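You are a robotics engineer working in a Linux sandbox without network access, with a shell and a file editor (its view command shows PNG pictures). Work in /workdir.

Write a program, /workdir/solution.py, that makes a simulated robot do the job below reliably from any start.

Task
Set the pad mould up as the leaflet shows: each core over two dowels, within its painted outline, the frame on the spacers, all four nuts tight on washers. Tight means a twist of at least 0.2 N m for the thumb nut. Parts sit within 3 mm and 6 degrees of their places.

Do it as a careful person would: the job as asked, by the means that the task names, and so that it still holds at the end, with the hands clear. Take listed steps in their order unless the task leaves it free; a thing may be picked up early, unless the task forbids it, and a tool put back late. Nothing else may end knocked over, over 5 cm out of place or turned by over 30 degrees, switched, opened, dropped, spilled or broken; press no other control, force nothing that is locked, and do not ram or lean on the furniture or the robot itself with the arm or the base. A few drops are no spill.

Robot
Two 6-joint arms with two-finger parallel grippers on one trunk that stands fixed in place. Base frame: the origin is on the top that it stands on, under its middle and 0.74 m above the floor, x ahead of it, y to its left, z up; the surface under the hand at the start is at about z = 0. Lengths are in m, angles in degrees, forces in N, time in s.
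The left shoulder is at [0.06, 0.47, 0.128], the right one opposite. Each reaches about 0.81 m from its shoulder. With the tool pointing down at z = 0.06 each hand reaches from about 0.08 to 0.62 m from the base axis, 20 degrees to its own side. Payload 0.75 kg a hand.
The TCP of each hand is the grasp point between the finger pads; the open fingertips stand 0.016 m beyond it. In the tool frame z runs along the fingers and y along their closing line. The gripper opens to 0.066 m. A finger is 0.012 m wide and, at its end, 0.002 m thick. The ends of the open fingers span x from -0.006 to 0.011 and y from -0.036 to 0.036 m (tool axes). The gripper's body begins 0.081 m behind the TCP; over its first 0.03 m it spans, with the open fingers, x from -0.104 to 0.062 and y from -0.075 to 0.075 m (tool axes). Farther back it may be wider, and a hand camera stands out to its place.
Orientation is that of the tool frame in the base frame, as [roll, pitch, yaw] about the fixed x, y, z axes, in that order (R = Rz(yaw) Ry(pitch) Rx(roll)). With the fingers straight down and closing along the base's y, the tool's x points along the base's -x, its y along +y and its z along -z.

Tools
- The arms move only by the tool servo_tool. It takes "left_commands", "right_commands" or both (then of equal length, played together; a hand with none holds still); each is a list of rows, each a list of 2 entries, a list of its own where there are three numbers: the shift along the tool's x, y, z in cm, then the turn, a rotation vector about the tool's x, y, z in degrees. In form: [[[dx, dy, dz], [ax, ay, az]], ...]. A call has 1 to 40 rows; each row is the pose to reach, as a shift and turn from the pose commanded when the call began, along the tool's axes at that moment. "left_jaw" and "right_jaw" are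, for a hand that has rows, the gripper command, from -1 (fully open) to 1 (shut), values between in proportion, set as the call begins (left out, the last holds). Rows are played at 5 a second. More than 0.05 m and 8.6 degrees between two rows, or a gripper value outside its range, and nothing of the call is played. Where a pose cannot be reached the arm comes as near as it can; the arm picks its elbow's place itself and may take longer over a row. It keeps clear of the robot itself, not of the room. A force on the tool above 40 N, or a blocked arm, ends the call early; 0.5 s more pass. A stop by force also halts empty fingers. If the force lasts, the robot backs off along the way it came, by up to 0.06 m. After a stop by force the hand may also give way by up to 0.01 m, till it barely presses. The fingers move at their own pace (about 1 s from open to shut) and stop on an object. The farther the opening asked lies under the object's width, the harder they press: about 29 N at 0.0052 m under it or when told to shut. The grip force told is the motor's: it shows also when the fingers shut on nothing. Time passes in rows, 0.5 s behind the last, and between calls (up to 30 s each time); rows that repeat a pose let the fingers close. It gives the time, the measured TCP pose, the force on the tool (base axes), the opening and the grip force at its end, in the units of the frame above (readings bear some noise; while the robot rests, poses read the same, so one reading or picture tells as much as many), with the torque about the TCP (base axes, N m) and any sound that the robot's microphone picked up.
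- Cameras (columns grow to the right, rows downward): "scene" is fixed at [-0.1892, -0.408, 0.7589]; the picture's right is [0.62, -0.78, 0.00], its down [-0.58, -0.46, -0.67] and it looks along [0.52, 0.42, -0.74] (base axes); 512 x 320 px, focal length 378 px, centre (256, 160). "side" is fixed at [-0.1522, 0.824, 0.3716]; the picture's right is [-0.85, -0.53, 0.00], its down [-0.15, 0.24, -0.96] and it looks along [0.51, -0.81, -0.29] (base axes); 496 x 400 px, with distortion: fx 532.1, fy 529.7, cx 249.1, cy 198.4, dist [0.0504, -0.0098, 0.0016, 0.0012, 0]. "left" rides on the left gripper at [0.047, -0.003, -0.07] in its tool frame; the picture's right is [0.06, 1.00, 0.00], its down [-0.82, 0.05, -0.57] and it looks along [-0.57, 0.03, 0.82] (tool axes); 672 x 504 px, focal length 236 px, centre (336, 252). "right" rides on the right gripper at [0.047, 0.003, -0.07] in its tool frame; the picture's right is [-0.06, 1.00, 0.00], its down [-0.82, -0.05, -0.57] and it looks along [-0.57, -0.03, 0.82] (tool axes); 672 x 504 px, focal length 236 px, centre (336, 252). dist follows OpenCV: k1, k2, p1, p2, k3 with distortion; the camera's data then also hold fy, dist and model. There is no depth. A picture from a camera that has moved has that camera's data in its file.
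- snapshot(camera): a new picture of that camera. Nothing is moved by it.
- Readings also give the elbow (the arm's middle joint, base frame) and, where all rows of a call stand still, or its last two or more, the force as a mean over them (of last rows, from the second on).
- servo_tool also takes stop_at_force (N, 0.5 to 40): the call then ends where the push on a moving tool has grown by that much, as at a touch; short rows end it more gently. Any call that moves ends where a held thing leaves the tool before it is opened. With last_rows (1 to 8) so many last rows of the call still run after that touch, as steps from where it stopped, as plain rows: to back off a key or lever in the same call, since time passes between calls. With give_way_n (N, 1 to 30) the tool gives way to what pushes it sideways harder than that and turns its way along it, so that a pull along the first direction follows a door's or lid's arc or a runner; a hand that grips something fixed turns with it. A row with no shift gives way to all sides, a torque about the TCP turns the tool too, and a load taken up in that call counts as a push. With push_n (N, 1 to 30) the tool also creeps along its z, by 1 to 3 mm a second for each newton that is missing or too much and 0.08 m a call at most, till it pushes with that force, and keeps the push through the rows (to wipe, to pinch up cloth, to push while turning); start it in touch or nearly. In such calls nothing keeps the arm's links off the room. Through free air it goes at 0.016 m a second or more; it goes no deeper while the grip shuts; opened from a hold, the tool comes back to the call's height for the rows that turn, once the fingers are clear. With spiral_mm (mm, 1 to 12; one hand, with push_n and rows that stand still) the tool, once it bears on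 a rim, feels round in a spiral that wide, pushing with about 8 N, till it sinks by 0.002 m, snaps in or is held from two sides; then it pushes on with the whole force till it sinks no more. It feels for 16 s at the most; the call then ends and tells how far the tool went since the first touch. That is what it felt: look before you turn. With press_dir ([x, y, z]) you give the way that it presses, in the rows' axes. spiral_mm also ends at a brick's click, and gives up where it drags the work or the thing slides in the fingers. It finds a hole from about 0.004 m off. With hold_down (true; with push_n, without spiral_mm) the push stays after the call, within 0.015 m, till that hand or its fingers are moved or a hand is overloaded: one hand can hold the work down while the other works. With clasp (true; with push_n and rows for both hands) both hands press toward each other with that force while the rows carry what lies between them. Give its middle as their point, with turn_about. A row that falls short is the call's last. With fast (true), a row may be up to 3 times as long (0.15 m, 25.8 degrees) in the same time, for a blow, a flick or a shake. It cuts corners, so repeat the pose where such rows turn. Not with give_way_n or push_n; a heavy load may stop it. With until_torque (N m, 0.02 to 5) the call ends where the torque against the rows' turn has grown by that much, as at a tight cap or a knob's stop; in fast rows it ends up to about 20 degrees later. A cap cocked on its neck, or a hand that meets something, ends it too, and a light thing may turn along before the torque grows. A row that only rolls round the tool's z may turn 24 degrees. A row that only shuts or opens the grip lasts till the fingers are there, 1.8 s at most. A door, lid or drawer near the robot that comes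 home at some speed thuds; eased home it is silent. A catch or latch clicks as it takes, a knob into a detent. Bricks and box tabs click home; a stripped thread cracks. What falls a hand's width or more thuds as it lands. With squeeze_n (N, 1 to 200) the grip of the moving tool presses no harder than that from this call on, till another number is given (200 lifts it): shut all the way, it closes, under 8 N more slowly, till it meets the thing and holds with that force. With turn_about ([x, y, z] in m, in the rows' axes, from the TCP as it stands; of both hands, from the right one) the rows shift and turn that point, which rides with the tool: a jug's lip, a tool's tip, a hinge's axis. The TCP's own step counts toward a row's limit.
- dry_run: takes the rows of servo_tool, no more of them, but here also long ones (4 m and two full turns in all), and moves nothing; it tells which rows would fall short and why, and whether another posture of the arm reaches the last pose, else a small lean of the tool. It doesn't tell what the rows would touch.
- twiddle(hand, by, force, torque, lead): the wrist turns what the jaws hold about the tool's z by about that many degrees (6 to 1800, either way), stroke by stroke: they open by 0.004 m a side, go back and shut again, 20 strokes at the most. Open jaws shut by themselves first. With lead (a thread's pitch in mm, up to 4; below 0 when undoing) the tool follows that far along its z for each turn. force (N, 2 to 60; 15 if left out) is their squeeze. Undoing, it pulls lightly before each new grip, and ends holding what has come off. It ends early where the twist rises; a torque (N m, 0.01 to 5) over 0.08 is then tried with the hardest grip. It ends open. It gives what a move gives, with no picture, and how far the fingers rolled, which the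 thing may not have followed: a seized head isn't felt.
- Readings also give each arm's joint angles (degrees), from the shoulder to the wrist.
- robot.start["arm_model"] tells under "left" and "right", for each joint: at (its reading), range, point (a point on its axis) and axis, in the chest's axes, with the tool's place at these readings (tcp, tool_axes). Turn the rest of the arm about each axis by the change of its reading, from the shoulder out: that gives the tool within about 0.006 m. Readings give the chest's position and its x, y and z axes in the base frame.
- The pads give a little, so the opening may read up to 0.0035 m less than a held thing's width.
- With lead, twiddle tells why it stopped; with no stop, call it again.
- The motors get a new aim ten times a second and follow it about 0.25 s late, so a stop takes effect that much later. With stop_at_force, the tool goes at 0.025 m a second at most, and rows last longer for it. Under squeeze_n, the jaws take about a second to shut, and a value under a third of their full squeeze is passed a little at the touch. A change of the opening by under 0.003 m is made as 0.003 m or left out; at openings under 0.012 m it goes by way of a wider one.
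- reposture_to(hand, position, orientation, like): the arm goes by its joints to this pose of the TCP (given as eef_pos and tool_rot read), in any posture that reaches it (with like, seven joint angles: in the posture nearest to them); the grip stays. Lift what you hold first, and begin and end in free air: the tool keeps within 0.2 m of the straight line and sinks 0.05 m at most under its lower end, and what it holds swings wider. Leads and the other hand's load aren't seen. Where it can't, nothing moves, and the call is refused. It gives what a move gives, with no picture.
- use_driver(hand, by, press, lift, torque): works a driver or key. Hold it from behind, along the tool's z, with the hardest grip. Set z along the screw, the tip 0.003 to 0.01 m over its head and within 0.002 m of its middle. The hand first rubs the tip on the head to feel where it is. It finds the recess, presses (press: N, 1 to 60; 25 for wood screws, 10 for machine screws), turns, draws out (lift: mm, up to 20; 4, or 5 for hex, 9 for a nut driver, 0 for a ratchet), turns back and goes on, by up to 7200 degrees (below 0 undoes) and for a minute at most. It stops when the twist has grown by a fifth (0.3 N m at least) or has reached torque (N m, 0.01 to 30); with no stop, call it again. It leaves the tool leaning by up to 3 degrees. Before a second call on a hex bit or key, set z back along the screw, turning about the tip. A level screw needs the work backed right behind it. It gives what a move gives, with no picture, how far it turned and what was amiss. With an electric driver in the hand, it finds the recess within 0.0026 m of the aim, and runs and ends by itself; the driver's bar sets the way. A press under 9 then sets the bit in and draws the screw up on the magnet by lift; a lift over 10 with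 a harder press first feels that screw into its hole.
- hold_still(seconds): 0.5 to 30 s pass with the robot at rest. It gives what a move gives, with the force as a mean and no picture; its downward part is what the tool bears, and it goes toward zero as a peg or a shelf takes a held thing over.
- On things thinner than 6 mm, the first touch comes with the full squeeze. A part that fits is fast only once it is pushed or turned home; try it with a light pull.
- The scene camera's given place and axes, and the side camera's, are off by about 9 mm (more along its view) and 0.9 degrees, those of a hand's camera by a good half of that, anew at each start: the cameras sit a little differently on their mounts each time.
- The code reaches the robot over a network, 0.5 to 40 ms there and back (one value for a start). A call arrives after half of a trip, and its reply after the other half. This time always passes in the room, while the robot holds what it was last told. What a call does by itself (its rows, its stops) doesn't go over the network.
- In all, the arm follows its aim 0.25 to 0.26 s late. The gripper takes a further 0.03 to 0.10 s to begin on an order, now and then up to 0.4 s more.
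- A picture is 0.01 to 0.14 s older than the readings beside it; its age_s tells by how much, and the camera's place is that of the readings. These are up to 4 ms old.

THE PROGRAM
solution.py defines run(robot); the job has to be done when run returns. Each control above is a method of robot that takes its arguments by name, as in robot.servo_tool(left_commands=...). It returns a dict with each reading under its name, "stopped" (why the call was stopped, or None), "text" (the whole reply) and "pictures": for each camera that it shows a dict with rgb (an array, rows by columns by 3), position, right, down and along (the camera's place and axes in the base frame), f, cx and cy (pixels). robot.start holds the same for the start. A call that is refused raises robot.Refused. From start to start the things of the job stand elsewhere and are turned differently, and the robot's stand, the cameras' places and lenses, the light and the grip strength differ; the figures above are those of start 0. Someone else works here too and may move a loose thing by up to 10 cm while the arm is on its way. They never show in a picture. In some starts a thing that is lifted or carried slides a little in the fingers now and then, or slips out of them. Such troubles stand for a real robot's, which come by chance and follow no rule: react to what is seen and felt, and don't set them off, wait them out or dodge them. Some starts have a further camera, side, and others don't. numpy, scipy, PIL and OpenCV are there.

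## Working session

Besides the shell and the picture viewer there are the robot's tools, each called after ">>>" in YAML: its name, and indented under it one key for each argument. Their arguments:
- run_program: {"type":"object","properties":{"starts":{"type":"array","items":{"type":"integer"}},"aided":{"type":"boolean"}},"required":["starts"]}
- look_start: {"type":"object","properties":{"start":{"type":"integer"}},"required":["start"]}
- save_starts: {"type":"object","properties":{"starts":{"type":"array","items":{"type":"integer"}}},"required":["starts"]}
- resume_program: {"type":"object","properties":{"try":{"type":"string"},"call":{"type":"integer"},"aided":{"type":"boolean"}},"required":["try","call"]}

Start 0 reads:
time_s: 0.0
left_eef_pos: [0.2784, 0.0754, 0.2694]
left_tool_rot: [178.8, -0.7, 179.7]
left_wrist_force: [-0.2, 0.3, -0.3]
left_ft_torque: [-0.01, -0.04, -0.04]
left_width: 0.066
left_finger_force: 0.1
left_joint angles: [61.0, 22.2, 0.0, 51.3, 0.1, 108.0, 60.6]
left_elbow: [0.142, 0.323, 0.383]
right_eef_pos: [0.3835, -0.3069, 0.2441]
right_tool_rot: [-179.5, -0.8, -179.8]
right_wrist_force: [0.3, 0.2, -0.2]
right_ft_torque: [0.01, -0.01, -0.02]
right_width: 0.066
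right_finger_force: 0.0
right_joint angles: [26.8, 1.2, 0.0, 85.6, -0.1, 94.2, 26.6]
right_elbow: [0.1188, -0.4401, 0.427]
chest position: [-0.0001, 0.0, 0.128]
chest axes: [[1.0, 0.0, 0.0], [0.0, 1.0, 0.0], [0.0, 0.0, 1.0]]
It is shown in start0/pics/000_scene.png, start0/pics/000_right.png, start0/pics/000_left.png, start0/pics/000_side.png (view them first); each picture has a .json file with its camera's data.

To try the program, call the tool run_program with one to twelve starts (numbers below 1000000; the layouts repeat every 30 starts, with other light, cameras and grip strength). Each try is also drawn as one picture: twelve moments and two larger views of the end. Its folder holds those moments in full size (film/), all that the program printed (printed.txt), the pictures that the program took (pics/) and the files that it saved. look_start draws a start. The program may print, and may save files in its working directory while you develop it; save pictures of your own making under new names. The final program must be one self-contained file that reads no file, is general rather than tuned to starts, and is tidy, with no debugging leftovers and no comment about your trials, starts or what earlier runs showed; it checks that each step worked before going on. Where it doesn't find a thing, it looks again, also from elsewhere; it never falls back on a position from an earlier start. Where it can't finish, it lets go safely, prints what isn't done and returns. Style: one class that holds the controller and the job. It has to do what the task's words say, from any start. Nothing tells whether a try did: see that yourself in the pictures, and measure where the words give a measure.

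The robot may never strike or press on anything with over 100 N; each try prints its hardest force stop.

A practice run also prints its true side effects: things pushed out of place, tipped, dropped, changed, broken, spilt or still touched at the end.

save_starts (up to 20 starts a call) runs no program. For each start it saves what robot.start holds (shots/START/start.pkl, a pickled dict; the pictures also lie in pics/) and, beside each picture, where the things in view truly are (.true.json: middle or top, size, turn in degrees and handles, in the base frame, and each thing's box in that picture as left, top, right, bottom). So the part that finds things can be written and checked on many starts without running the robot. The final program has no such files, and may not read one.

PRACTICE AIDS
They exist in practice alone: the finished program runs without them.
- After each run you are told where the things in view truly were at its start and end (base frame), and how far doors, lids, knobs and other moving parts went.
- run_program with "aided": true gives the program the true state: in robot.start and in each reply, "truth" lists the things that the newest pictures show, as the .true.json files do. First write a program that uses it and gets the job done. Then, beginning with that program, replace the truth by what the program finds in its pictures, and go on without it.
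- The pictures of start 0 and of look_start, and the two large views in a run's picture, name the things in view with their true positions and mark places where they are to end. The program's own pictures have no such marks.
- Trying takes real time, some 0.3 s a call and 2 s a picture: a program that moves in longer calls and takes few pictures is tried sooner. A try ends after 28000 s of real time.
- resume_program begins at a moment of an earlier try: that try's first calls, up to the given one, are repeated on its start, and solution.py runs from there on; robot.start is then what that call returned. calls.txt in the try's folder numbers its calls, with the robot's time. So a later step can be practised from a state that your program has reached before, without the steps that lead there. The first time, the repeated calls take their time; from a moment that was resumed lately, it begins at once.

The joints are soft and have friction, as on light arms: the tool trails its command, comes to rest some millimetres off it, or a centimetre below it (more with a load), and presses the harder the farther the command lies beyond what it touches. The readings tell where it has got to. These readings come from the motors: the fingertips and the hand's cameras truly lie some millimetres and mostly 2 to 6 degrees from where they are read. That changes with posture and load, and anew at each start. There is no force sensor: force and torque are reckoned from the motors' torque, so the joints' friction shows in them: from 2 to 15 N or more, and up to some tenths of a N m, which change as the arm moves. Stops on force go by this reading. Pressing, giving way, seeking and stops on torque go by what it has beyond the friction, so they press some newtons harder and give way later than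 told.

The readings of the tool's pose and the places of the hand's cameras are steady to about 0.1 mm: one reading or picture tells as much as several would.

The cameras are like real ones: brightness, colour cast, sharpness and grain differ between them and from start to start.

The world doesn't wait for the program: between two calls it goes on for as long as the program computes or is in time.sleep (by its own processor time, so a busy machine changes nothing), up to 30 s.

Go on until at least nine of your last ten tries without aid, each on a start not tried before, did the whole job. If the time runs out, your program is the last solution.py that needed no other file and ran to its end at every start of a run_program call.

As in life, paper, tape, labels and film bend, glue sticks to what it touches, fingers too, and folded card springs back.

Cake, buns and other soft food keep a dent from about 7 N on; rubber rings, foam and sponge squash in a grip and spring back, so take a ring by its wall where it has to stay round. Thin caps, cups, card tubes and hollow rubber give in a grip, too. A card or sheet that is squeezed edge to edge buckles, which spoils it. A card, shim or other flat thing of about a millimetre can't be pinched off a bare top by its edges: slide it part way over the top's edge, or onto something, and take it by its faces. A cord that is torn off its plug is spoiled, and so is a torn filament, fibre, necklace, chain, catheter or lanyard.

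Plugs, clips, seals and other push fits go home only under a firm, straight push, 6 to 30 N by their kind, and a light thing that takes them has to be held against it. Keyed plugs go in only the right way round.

```bash
cd /workdir; ls -laR . | head -50; for f in start0/pics/*.json; do echo $f; cat $f; echo; done; nproc; free -g; python3 -V
```

```text
.:
total 16
drwxr-xr-x  4 agent agent 4096 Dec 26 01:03 .
drwxr-xr-x 22 root  root  4096 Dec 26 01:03 ..
drwxr-xr-x  2 agent agent 4096 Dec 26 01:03 pics
drwxr-xr-x  3 agent agent 4096 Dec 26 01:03 start0

./pics:
total 8
drwxr-xr-x 2 agent agent 4096 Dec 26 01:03 .
drwxr-xr-x 4 agent agent 4096 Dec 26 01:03 ..

./start0:
total 12
drwxr-xr-x 3 agent agent 4096 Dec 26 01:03 .
drwxr-xr-x 4 agent agent 4096 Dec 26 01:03 ..
drwxr-xr-x 2 agent agent 4096 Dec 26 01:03 pics

./start0/pics:
total 1328
drwxr-xr-x 2 agent agent   4096 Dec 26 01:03 .
drwxr-xr-x 3 agent agent   4096 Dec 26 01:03 ..
-rw-r--r-- 1 agent agent    195 Jan  1  1970 000_left.json
-rw-r--r-- 1 agent agent 403668 Jan  1  1970 000_left.png
-rw-r--r-- 1 agent agent    200 Jan  1  1970 000_right.json
-rw-r--r-- 1 agent agent 399746 Jan  1  1970 000_right.png
-rw-r--r-- 1 agent agent    198 Jan  1  1970 000_scene.json
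-rw-r--r-- 1 agent agent 265596 Jan  1  1970 000_scene.png
-rw-r--r-- 1 agent agent    275 Jan  1  1970 000_side.json
-rw-r--r-- 1 agent agent 259274 Jan  1  1970 000_side.png
start0/pics/000_left.json
{"position": [0.231, 0.0713, 0.3398], "right": [-0.0538, 0.9983, 0.0208], "down": [0.824, 0.0326, 0.5656], "along": [0.564, 0.0475, -0.8245], "f": 236.2, "cx": 336.0, "cy": 252.0, "age_s": 0.022}
start0/pics/000_right.json
{"position": [0.3376, -0.3037, 0.315], "right": [0.0558, 0.9984, -0.0097], "down": [0.8248, -0.0406, 0.5639], "along": [0.5626, -0.0395, -0.8258], "f": 236.2, "cx": 336.0, "cy": 252.0, "age_s": 0.026}
start0/pics/000_scene.json
{"position": [-0.1892, -0.408, 0.7589], "right": [0.6247, -0.7809, 0.0], "down": [-0.579, -0.4632, -0.6709], "along": [0.5239, 0.4191, -0.7415], "f": 378.5, "cx": 256.0, "cy": 160.0, "age_s": 0.044}
start0/pics/000_side.json
{"position": [-0.1522, 0.824, 0.3716], "right": [-0.8453, -0.5343, 0.0], "down": [-0.1548, 0.2449, -0.9571], "along": [0.5114, -0.809, -0.2897], "f": 532.1, "cx": 249.1, "cy": 198.4, "fy": 529.7, "dist": [0.0504, -0.0098, 0.0016, 0.0012, 0], "model": "radial", "age_s": 0.04}
2
               total        used        free      shared  buff/cache   available
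Mem:               3           0           3           0           0           3
Swap:              0           0           0
Python 3.13.15
```

View /workdir/start0/pics/000_scene.png

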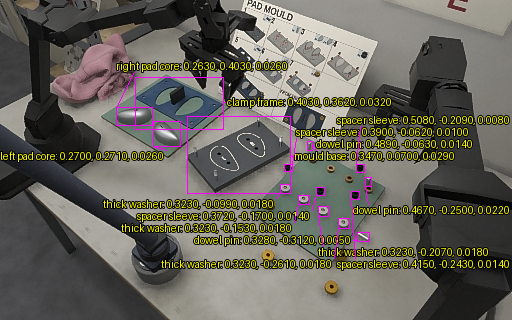

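View /workdir/start0/pics/000_right.png

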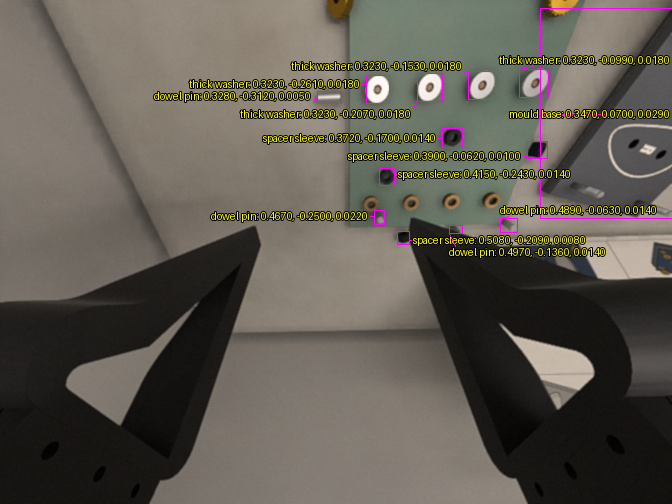

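View /workdir/start0/pics/000_left.png

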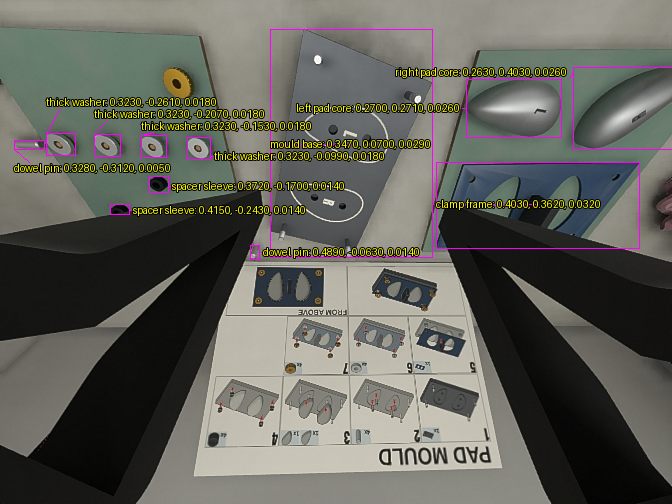

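View /workdir/start0/pics/000_side.png

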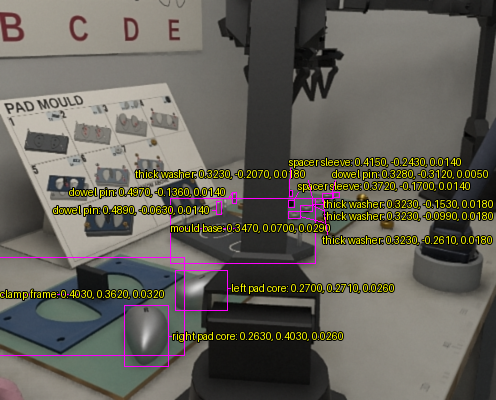

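>>> save_starts:
  starts: [0,1,2,3,4,5,6,7,8,9,10,11,12,13,14,15,16,17,18,19]

```text
shots/0: start.pkl, pics/000_scene.true.json, pics/000_right.true.json, pics/000_left.true.json, pics/000_side.true.json
shots/1: start.pkl, pics/000_scene.true.json, pics/000_right.true.json, pics/000_left.true.json, pics/000_side.true.json
shots/2: start.pkl, pics/000_scene.true.json, pics/000_right.true.json, pics/000_left.true.json, pics/000_side.true.json
shots/3: start.pkl, pics/000_scene.true.json, pics/000_right.true.json, pics/000_left.true.json, pics/000_side.true.json
shots/4: start.pkl, pics/000_scene.true.json, pics/000_right.true.json, pics/000_left.true.json, pics/000_side.true.json
shots/5: start.pkl, pics/000_scene.true.json, pics/000_right.true.json, pics/000_left.true.json, pics/000_side.true.json
shots/6: start.pkl, pics/000_scene.true.json, pics/000_right.true.json, pics/000_left.true.json, pics/000_side.true.json
shots/7: start.pkl, pics/000_scene.true.json, pics/000_right.true.json, pics/000_left.true.json, pics/000_side.true.json
shots/8: start.pkl, pics/000_scene.true.json, pics/000_right.true.json, pics/000_left.true.json, pics/000_side.true.json
shots/9: start.pkl, pics/000_scene.true.json, pics/000_right.true.json, pics/000_left.true.json, pics/000_side.true.json
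shots/10: start.pkl, pics/000_scene.true.json, pics/000_right.true.json, pics/000_left.true.json, pics/000_side.true.json
shots/11: start.pkl, pics/000_scene.true.json, pics/000_right.true.json, pics/000_left.true.json, pics/000_side.true.json
shots/12: start.pkl, pics/000_scene.true.json, pics/000_right.true.json, pics/000_left.true.json, pics/000_side.true.json
shots/13: start.pkl, pics/000_scene.true.json, pics/000_right.true.json, pics/000_left.true.json, pics/000_side.true.json
shots/14: start.pkl, pics/000_scene.true.json, pics/000_right.true.json, pics/000_left.true.json, pics/000_side.true.json
shots/15: start.pkl, pics/000_scene.true.json, pics/000_right.true.json, pics/000_left.true.json, pics/000_side.true.json
shots/16: start.pkl, pics/000_scene.true.json, pics/000_right.true.json, pics/000_left.true.json, pics/000_side.true.json
shots/17: start.pkl, pics/000_scene.true.json, pics/000_right.true.json, pics/000_left.true.json, pics/000_side.true.json
shots/18: start.pkl, pics/000_scene.true.json, pics/000_right.true.json, pics/000_left.true.json, pics/000_side.true.json
shots/19: start.pkl, pics/000_scene.true.json, pics/000_right.true.json, pics/000_left.true.json, pics/000_side.true.json
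```

```bash
cd /workdir; ls -R shots/0; for f in shots/0/pics/*.true.json; do echo $f; cat $f; echo; done; python3 -c "
import pickle
d=pickle.load(open('shots/0/start.pkl','rb'))
for k,v in d.items():
    if k=='pictures':
        for c,p in v.items(): print(c,{a:(b.shape if hasattr(b,'shape') else b) for a,b in p.items()})
    else: print(k,repr(v))
"; pip list 2>/dev/null
```

```text
shots/0:
pics
start.pkl

shots/0/pics:
000_left.json
000_left.png
000_left.true.json
000_right.json
000_right.png
000_right.true.json
000_scene.json
000_scene.png
000_scene.true.json
000_side.json
000_side.png
000_side.true.json
shots/0/pics/000_left.true.json
{"time_s": 0.0, "things": [{"name": "mould base", "centre": [0.347, 0.07, 0.029], "size": [0.24, 0.14, 0.057], "yaw": -15.0, "tilt": 0, "foot_top_z": [0.0, 0.057], "box": [270, 29, 432, 257]}, {"name": "left pad core", "centre": [0.27, 0.271, 0.026], "size": [0.051, 0.1, 0.036], "yaw": -7.0, "tilt": 0, "foot_top_z": [0.008, 0.044], "box": [466, 79, 561, 137]}, {"name": "right pad core", "centre": [0.263, 0.403, 0.026], "size": [0.051, 0.1, 0.036], "yaw": -132.0, "tilt": 0, "foot_top_z": [0.008, 0.044], "box": [573, 67, 672, 149]}, {"name": "clamp frame", "centre": [0.403, 0.362, 0.032], "size": [0.24, 0.14, 0.047], "yaw": -88.0, "tilt": 0, "foot_top_z": [0.008, 0.055], "box": [436, 162, 639, 248]}, {"name": "dowel pin", "centre": [0.489, -0.063, 0.014], "size": [0.01, 0.01, 0.027], "yaw": 48.0, "tilt": 0, "foot_top_z": [0.0, 0.027], "box": [250, 245, 259, 259]}, {"name": "spacer sleeve", "centre": [0.39, -0.062, 0.01], "size": [0.017, 0.017, 0.012], "yaw": 51.0, "tilt": 34, "foot_top_z": [-0.002, 0.021]}, {"name": "thick washer", "centre": [0.323, -0.099, 0.018], "size": [0.023, 0.023, 0.006], "yaw": 90.0, "tilt": 0, "foot_top_z":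 [0.015, 0.021], "box": [187, 137, 210, 159]}, {"name": "dowel pin", "centre": [0.467, -0.25, 0.022], "size": [0.01, 0.01, 0.027], "yaw": 172.0, "tilt": 0, "foot_top_z": [0.008, 0.035]}, {"name": "spacer sleeve", "centre": [0.372, -0.17, 0.014], "size": [0.017, 0.017, 0.012], "yaw": -11.0, "tilt": 0, "foot_top_z": [0.008, 0.02], "box": [149, 176, 168, 192]}, {"name": "thick washer", "centre": [0.323, -0.153, 0.018], "size": [0.023, 0.023, 0.006], "yaw": 90.0, "tilt": 0, "foot_top_z": [0.015, 0.021], "box": [141, 135, 166, 157]}, {"name": "dowel pin", "centre": [0.328, -0.312, 0.005], "size": [0.01, 0.01, 0.027], "yaw": 0.0, "tilt": 90, "foot_top_z": [-0.002, 0.011], "box": [14, 140, 44, 149]}, {"name": "spacer sleeve", "centre": [0.508, -0.209, 0.008], "size": [0.017, 0.017, 0.012], "yaw": 104.0, "tilt": 90, "foot_top_z": [-0.003, 0.019]}, {"name": "thick washer", "centre": [0.323, -0.207, 0.018], "size": [0.023, 0.023, 0.006], "yaw": 90.0, "tilt": 0, "foot_top_z": [0.015, 0.021], "box": [94, 134, 120, 156]}, {"name": "dowel pin", "centre": [0.497, -0.136, 0.014], "size": [0.01, 0.01, 0.027], "yaw": 52.0, "tilt": 0, "foot_top_z": [0.0, 0.027]}, {"name": "spacer sleeve", "centre": [0.415, -0.243, 0.014], "size": [0.017, 0.017, 0.012], "yaw": 110.0, "tilt": 0, "foot_top_z": [0.008, 0.02], "box": [110, 204, 129, 214]}, {"name": "thick washer", "centre": [0.323, -0.261, 0.018], "size": [0.023, 0.023, 0.006], "yaw": 90.0, "tilt": 0, "foot_top_z": [0.015, 0.021], "box": [46, 133, 75, 155]}]}
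shots/0/pics/000_right.true.json
{"time_s": 0.0, "things": [{"name": "mould base", "centre": [0.347, 0.07, 0.029], "size": [0.24, 0.14, 0.057], "yaw": -15.0, "tilt": 0, "foot_top_z": [0.0, 0.057], "box": [540, 8, 672, 218]}, {"name": "left pad core", "centre": [0.27, 0.271, 0.026], "size": [0.051, 0.1, 0.036], "yaw": -7.0, "tilt": 0, "foot_top_z": [0.008, 0.044]}, {"name": "right pad core", "centre": [0.263, 0.403, 0.026], "size": [0.051, 0.1, 0.036], "yaw": -132.0, "tilt": 0, "foot_top_z": [0.008, 0.044]}, {"name": "clamp frame", "centre": [0.403, 0.362, 0.032], "size": [0.24, 0.14, 0.047], "yaw": -88.0, "tilt": 0, "foot_top_z": [0.008, 0.055]}, {"name": "dowel pin", "centre": [0.489, -0.063, 0.014], "size": [0.01, 0.01, 0.027], "yaw": 48.0, "tilt": 0, "foot_top_z": [0.0, 0.027], "box": [500, 218, 517, 232]}, {"name": "spacer sleeve", "centre": [0.39, -0.062, 0.01], "size": [0.017, 0.017, 0.012], "yaw": 51.0, "tilt": 34, "foot_top_z": [-0.002, 0.021], "box": [527, 141, 547, 158]}, {"name": "thick washer", "centre": [0.323, -0.099, 0.018], "size": [0.023, 0.023, 0.006], "yaw": 90.0, "tilt": 0, "foot_top_z": [0.015, 0.021], "box": [519, 69, 548, 97]}, {"name": "dowel pin", "centre": [0.467, -0.25, 0.022], "size": [0.01, 0.01, 0.027], "yaw": 172.0, "tilt": 0, "foot_top_z": [0.008, 0.035], "box": [374, 210, 384, 224]}, {"name": "spacer sleeve", "centre": [0.372, -0.17, 0.014], "size": [0.017, 0.017, 0.012], "yaw": -11.0, "tilt": 0, "foot_top_z": [0.008, 0.02], "box": [442, 128, 462, 147]}, {"name": "thick washer", "centre": [0.323, -0.153, 0.018], "size": [0.023, 0.023, 0.006], "yaw": 90.0, "tilt": 0, "foot_top_z": [0.015, 0.021], "box": [468, 71, 495, 99]}, {"name": "dowel pin", "centre": [0.328, -0.312, 0.005], "size": [0.01, 0.01, 0.027], "yaw": 0.0, "tilt": 90, "foot_top_z":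 [-0.002, 0.011], "box": [317, 91, 341, 103]}, {"name": "spacer sleeve", "centre": [0.508, -0.209, 0.008], "size": [0.017, 0.017, 0.012], "yaw": 104.0, "tilt": 90, "foot_top_z": [-0.003, 0.019], "box": [397, 231, 409, 244]}, {"name": "thick washer", "centre": [0.323, -0.207, 0.018], "size": [0.023, 0.023, 0.006], "yaw": 90.0, "tilt": 0, "foot_top_z": [0.015, 0.021], "box": [417, 73, 442, 101]}, {"name": "dowel pin", "centre": [0.497, -0.136, 0.014], "size": [0.01, 0.01, 0.027], "yaw": 52.0, "tilt": 0, "foot_top_z": [0.0, 0.027], "box": [449, 225, 462, 233]}, {"name": "spacer sleeve", "centre": [0.415, -0.243, 0.014], "size": [0.017, 0.017, 0.012], "yaw": 110.0, "tilt": 0, "foot_top_z": [0.008, 0.02], "box": [379, 168, 394, 185]}, {"name": "thick washer", "centre": [0.323, -0.261, 0.018], "size": [0.023, 0.023, 0.006], "yaw": 90.0, "tilt": 0, "foot_top_z": [0.015, 0.021], "box": [366, 75, 389, 103]}]}
shots/0/pics/000_scene.true.json
{"time_s": 0.0, "things": [{"name": "mould base", "centre": [0.347, 0.07, 0.029], "size": [0.24, 0.14, 0.057], "yaw": -15.0, "tilt": 0, "foot_top_z": [0.0, 0.057], "box": [187, 116, 290, 193]}, {"name": "left pad core", "centre": [0.27, 0.271, 0.026], "size": [0.051, 0.1, 0.036], "yaw": -7.0, "tilt": 0, "foot_top_z": [0.008, 0.044], "box": [153, 121, 180, 146]}, {"name": "right pad core", "centre": [0.263, 0.403, 0.026], "size": [0.051, 0.1, 0.036], "yaw": -132.0, "tilt": 0, "foot_top_z": [0.008, 0.044], "box": [116, 107, 152, 125]}, {"name": "clamp frame", "centre": [0.403, 0.362, 0.032], "size": [0.24, 0.14, 0.047], "yaw": -88.0, "tilt": 0, "foot_top_z": [0.008, 0.055], "box": [135, 77, 223, 129]}, {"name": "dowel pin", "centre": [0.489, -0.063, 0.014], "size": [0.01, 0.01, 0.027], "yaw": 48.0, "tilt": 0, "foot_top_z": [0.0, 0.027], "box":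 [307, 141, 312, 150]}, {"name": "spacer sleeve", "centre": [0.39, -0.062, 0.01], "size": [0.017, 0.017, 0.012], "yaw": 51.0, "tilt": 34, "foot_top_z": [-0.002, 0.021], "box": [284, 164, 292, 171]}, {"name": "thick washer", "centre": [0.323, -0.099, 0.018], "size": [0.023, 0.023, 0.006], "yaw": 90.0, "tilt": 0, "foot_top_z": [0.015, 0.021], "box": [280, 184, 290, 193]}, {"name": "dowel pin", "centre": [0.467, -0.25, 0.022], "size": [0.01, 0.01, 0.027], "yaw": 172.0, "tilt": 0, "foot_top_z": [0.008, 0.035], "box": [365, 177, 371, 186]}, {"name": "spacer sleeve", "centre": [0.372, -0.17, 0.014], "size": [0.017, 0.017, 0.012], "yaw": -11.0, "tilt": 0, "foot_top_z": [0.008, 0.02], "box": [316, 187, 324, 195]}, {"name": "thick washer", "centre": [0.323, -0.153, 0.018], "size": [0.023, 0.023, 0.006], "yaw": 90.0, "tilt": 0, "foot_top_z": [0.015, 0.021], "box": [298, 195, 309, 204]}, {"name": "dowel pin", "centre": [0.328, -0.312, 0.005], "size": [0.01, 0.01, 0.027], "yaw": 0.0, "tilt": 90, "foot_top_z": [-0.002, 0.011], "box": [357, 232, 369, 241]}, {"name": "spacer sleeve", "centre": [0.508, -0.209, 0.008], "size": [0.017, 0.017, 0.012], "yaw": 104.0, "tilt": 90, "foot_top_z": [-0.003, 0.019], "box": [356, 164, 364, 172]}, {"name": "thick washer", "centre": [0.323, -0.207, 0.018], "size": [0.023, 0.023, 0.006], "yaw": 90.0, "tilt": 0, "foot_top_z": [0.015, 0.021], "box": [318, 206, 328, 216]}, {"name": "dowel pin", "centre": [0.497, -0.136, 0.014], "size": [0.01, 0.01, 0.027], "yaw": 52.0, "tilt": 0, "foot_top_z": [0.0, 0.027]}, {"name": "spacer sleeve", "centre": [0.415, -0.243, 0.014], "size": [0.017, 0.017, 0.012], "yaw": 110.0, "tilt": 0, "foot_top_z": [0.008, 0.02], "box": [351, 191, 359, 199]}, {"name": "thick washer", "centre": [0.323, -0.261, 0.018], "size": [0.023, 0.023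, 0.006], "yaw": 90.0, "tilt": 0, "foot_top_z": [0.015, 0.021], "box": [338, 218, 349, 228]}]}
shots/0/pics/000_side.true.json
{"time_s": 0.0, "things": [{"name": "mould base", "centre": [0.347, 0.07, 0.029], "size": [0.24, 0.14, 0.057], "yaw": -15.0, "tilt": 0, "foot_top_z": [0.0, 0.057], "box": [170, 198, 315, 263]}, {"name": "left pad core", "centre": [0.27, 0.271, 0.026], "size": [0.051, 0.1, 0.036], "yaw": -7.0, "tilt": 0, "foot_top_z": [0.008, 0.044], "box": [175, 270, 227, 310]}, {"name": "right pad core", "centre": [0.263, 0.403, 0.026], "size": [0.051, 0.1, 0.036], "yaw": -132.0, "tilt": 0, "foot_top_z": [0.008, 0.044], "box": [124, 305, 168, 366]}, {"name": "clamp frame", "centre": [0.403, 0.362, 0.032], "size": [0.24, 0.14, 0.047], "yaw": -88.0, "tilt": 0, "foot_top_z": [0.008, 0.055], "box": [-8, 257, 184, 355]}, {"name": "dowel pin", "centre": [0.489, -0.063, 0.014], "size": [0.01, 0.01, 0.027], "yaw": 48.0, "tilt": 0, "foot_top_z": [0.0, 0.027], "box": [216, 201, 221, 214]}, {"name": "spacer sleeve", "centre": [0.39, -0.062, 0.01], "size": [0.017, 0.017, 0.012], "yaw": 51.0, "tilt": 34, "foot_top_z": [-0.002, 0.021]}, {"name": "thick washer", "centre": [0.323, -0.099, 0.018], "size": [0.023, 0.023, 0.006], "yaw": 90.0, "tilt": 0, "foot_top_z": [0.015, 0.021], "box": [288, 211, 300, 218]}, {"name": "dowel pin", "centre": [0.467, -0.25, 0.022], "size": [0.01, 0.01, 0.027], "yaw": 172.0, "tilt": 0, "foot_top_z": [0.008, 0.035]}, {"name": "spacer sleeve", "centre": [0.372, -0.17, 0.014], "size": [0.017, 0.017, 0.012], "yaw": -11.0, "tilt": 0, "foot_top_z": [0.008, 0.02], "box": [288, 200, 294, 207]}, {"name": "thick washer", "centre": [0.323, -0.153, 0.018], "size": [0.023, 0.023, 0.006], "yaw": 90.0, "tilt": 0, "foot_top_z": [0.015, 0.021], "box": [300, 205, 312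, 211]}, {"name": "dowel pin", "centre": [0.328, -0.312, 0.005], "size": [0.01, 0.01, 0.027], "yaw": 0.0, "tilt": 90, "foot_top_z": [-0.002, 0.011], "box": [332, 192, 339, 197]}, {"name": "spacer sleeve", "centre": [0.508, -0.209, 0.008], "size": [0.017, 0.017, 0.012], "yaw": 104.0, "tilt": 90, "foot_top_z": [-0.003, 0.019]}, {"name": "thick washer", "centre": [0.323, -0.207, 0.018], "size": [0.023, 0.023, 0.006], "yaw": 90.0, "tilt": 0, "foot_top_z": [0.015, 0.021], "box": [312, 198, 323, 204]}, {"name": "dowel pin", "centre": [0.497, -0.136, 0.014], "size": [0.01, 0.01, 0.027], "yaw": 52.0, "tilt": 0, "foot_top_z": [0.0, 0.027], "box": [232, 192, 236, 203]}, {"name": "spacer sleeve", "centre": [0.415, -0.243, 0.014], "size": [0.017, 0.017, 0.012], "yaw": 110.0, "tilt": 0, "foot_top_z": [0.008, 0.02], "box": [289, 190, 292, 196]}, {"name": "thick washer", "centre": [0.323, -0.261, 0.018], "size": [0.023, 0.023, 0.006], "yaw": 90.0, "tilt": 0, "foot_top_z": [0.015, 0.021], "box": [322, 193, 333, 198]}]}
stopped None
text 'time_s: 0.0\nleft_eef_pos: [0.2784, 0.0754, 0.2694]\nleft_tool_rot: [178.8, -0.7, 179.7]\nleft_wrist_force: [-0.2, 0.3, -0.3]\nleft_ft_torque: [-0.01, -0.04, -0.04]\nleft_width: 0.066\nleft_finger_force: 0.1\nleft_joint angles: [61.0, 22.2, 0.0, 51.3, 0.1, 108.0, 60.6]\nleft_elbow: [0.142, 0.323, 0.383]\nright_eef_pos: [0.3835, -0.3069, 0.2441]\nright_tool_rot: [-179.5, -0.8, -179.8]\nright_wrist_force: [0.3, 0.2, -0.2]\nright_ft_torque: [0.01, -0.01, -0.02]\nright_width: 0.066\nright_finger_force: 0.0\nright_joint angles: [26.8, 1.2, 0.0, 85.6, -0.1, 94.2, 26.6]\nright_elbow: [0.1188, -0.4401, 0.427]\nchest position: [-0.0001, 0.0, 0.128]\nchest axes: [[1.0, 0.0, 0.0], [0.0, 1.0, 0.0], [0.0, 0.0, 1.0]]'
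time_s 0.0
left_eef_pos [0.2784, 0.0754, 0.2694]
left_tool_rot [178.8, -0.7, 179.7]
left_wrist_force [-0.2, 0.3, -0.3]
left_ft_torque [-0.01, -0.04, -0.04]
left_width 0.066
left_finger_force 0.1
left_joint angles [61.0, 22.2, 0.0, 51.3, 0.1, 108.0, 60.6]
left_elbow [0.142, 0.323, 0.383]
right_eef_pos [0.3835, -0.3069, 0.2441]
right_tool_rot [-179.5, -0.8, -179.8]
right_wrist_force [0.3, 0.2, -0.2]
right_ft_torque [0.01, -0.01, -0.02]
right_width 0.066
right_finger_force 0.0
right_joint angles [26.8, 1.2, 0.0, 85.6, -0.1, 94.2, 26.6]
right_elbow [0.1188, -0.4401, 0.427]
chest position [-0.0001, 0.0, 0.128]
chest axes [[1.0, 0.0, 0.0], [0.0, 1.0, 0.0], [0.0, 0.0, 1.0]]
scene {'position': (3,), 'right': (3,), 'down': (3,), 'along': (3,), 'f': 378.5, 'cx': 256.0, 'cy': 160.0, 'age_s': 0.044, 'rgb': (320, 512, 3)}
right {'position': (3,), 'right': (3,), 'down': (3,), 'along': (3,), 'f': 236.2, 'cx': 336.0, 'cy': 252.0, 'age_s': 0.026, 'rgb': (504, 672, 3)}
left {'position': (3,), 'right': (3,), 'down': (3,), 'along': (3,), 'f': 236.2, 'cx': 336.0, 'cy': 252.0, 'age_s': 0.022, 'rgb': (504, 672, 3)}
side {'position': (3,), 'right': (3,), 'down': (3,), 'along': (3,), 'f': 532.1, 'cx': 249.1, 'cy': 198.4, 'fy': 529.7, 'dist': (5,), 'model': 'radial', 'age_s': 0.04, 'rgb': (400, 496, 3)}
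arm_model {'left': {'at': [61.0, 22.15, 0.0, 51.25, 0.09, 107.98, 60.63], 'range': [[-175.0, 175.0], [-104.0, 70.0], [0.0, 0.0], [2.0, 178.0], [-175.0, 175.0], [-105.0, 126.0], [-175.0, 175.0]], 'point': [[0.06, 0.47, -0.048], [0.06, 0.47, 0.0], [0.06, 0.47, 0.0], [0.1416, 0.3228, 0.2554], [0.2345, 0.1552, 0.3125], [0.281, 0.0714, 0.3411], [0.2796, 0.0735, 0.2364]], 'axis': [[0.0, 0.0, -1.0], [0.8746, 0.4848, 0.0], [0.0, 0.0, 0.0], [0.8746, 0.4848, 0.0], [-0.4647, 0.8382, -0.2856], [0.8748, 0.4844, -0.0016], [0.0131, -0.0204, 0.9997]], 'slides': [False, False, False, False, False, False, False], 'tcp': [0.2785, 0.0754, 0.1414], 'tool_axes': [[-0.9999, 0.006, 0.0124], [0.0063, 0.9998, 0.0203], [-0.0123, 0.0204, -0.9997]]}, 'right': {'at': [26.8, 1.24, 0.0, 85.55, -0.06, 94.18, 26.55], 'range': [[-175.0, 175.0], [-104.0, 70.0], [0.0, 0.0], [2.0, 178.0], [-175.0, 175.0], [-105.0, 126.0], [-175.0, 175.0]], 'point': [[0.06, -0.47, -0.048], [0.06, -0.47, 0.0], [0.06, -0.47, 0.0], [0.1189, -0.4402, 0.2987], [0.2972, -0.3502, 0.3099], [0.3863, -0.3052, 0.3155], [0.3847, -0.3061, 0.2107]], 'axis': [[0.0, 0.0, 1.0], [-0.4509, 0.8926, 0.0], [0.0, 0.0, 0.0], [-0.4509, 0.8926, 0.0], [0.8912, 0.4501, 0.056], [-0.4508, 0.8926, -0.001], [-0.0147, -0.0085, -0.9999]], 'slides': [False, False, False, False, False, False, False], 'tcp': [0.3834, -0.3069, 0.1158], 'tool_axes': [[-0.9999, -0.0034, 0.014], [-0.0035, 1.0, -0.0085], [-0.0139, -0.0085, -0.9999]]}}
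```

>>> save_starts:
  starts: [20,21,22,23,24,25,26,27,28,29]

```text
shots/20: start.pkl, pics/000_scene.true.json, pics/000_right.true.json, pics/000_left.true.json, pics/000_side.true.json
shots/21: start.pkl, pics/000_scene.true.json, pics/000_right.true.json, pics/000_left.true.json, pics/000_side.true.json
shots/22: start.pkl, pics/000_scene.true.json, pics/000_right.true.json, pics/000_left.true.json, pics/000_side.true.json
shots/23: start.pkl, pics/000_scene.true.json, pics/000_right.true.json, pics/000_left.true.json, pics/000_side.true.json
shots/24: start.pkl, pics/000_scene.true.json, pics/000_right.true.json, pics/000_left.true.json, pics/000_side.true.json
shots/25: start.pkl, pics/000_scene.true.json, pics/000_right.true.json, pics/000_left.true.json, pics/000_side.true.json
shots/26: start.pkl, pics/000_scene.true.json, pics/000_right.true.json, pics/000_left.true.json, pics/000_side.true.json
shots/27: start.pkl, pics/000_scene.true.json, pics/000_right.true.json, pics/000_left.true.json, pics/000_side.true.json
shots/28: start.pkl, pics/000_scene.true.json, pics/000_right.true.json, pics/000_left.true.json, pics/000_side.true.json
shots/29: start.pkl, pics/000_scene.true.json, pics/000_right.true.json, pics/000_left.true.json, pics/000_side.true.json
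```

```bash
cd /workdir; mkdir -p v; python3 -c "
import pickle, numpy as np, cv2
from PIL import Image
d=pickle.load(open('shots/0/start.pkl','rb'))
im=d['pictures']['left']['rgb']
c=im[250:490,180:520][::-1,::-1]
Image.fromarray(c).resize((340*4,240*4),Image.LANCZOS).save('v/leaflet.png')
Image.fromarray(im).resize((672*2,504*2),Image.LANCZOS).save('v/l0.png')
Image.fromarray(d['pictures']['right']['rgb']).resize((672*2,504*2),Image.LANCZOS).save('v/r0.png')
Image.fromarray(d['pictures']['scene']['rgb']).resize((512*3,320*3),Image.LANCZOS).save('v/s0.png')
"; python3 -m pip list 2>/dev/null; python3 -c "import cv2,scipy,numpy;print(cv2.__version__,scipy.__version__,numpy.__version__)"; which gcc g++ cc
```

```text
4.12.0 1.16.1 2.3.5which: no gcc in (/usr/local/sbin:/usr/local/bin:/usr/sbin:/usr/bin:/sbin:/bin)
which: no g++ in (/usr/local/sbin:/usr/local/bin:/usr/sbin:/usr/bin:/sbin:/bin)
which: no cc in (/usr/local/sbin:/usr/local/bin:/usr/sbin:/usr/bin:/sbin:/bin)
```

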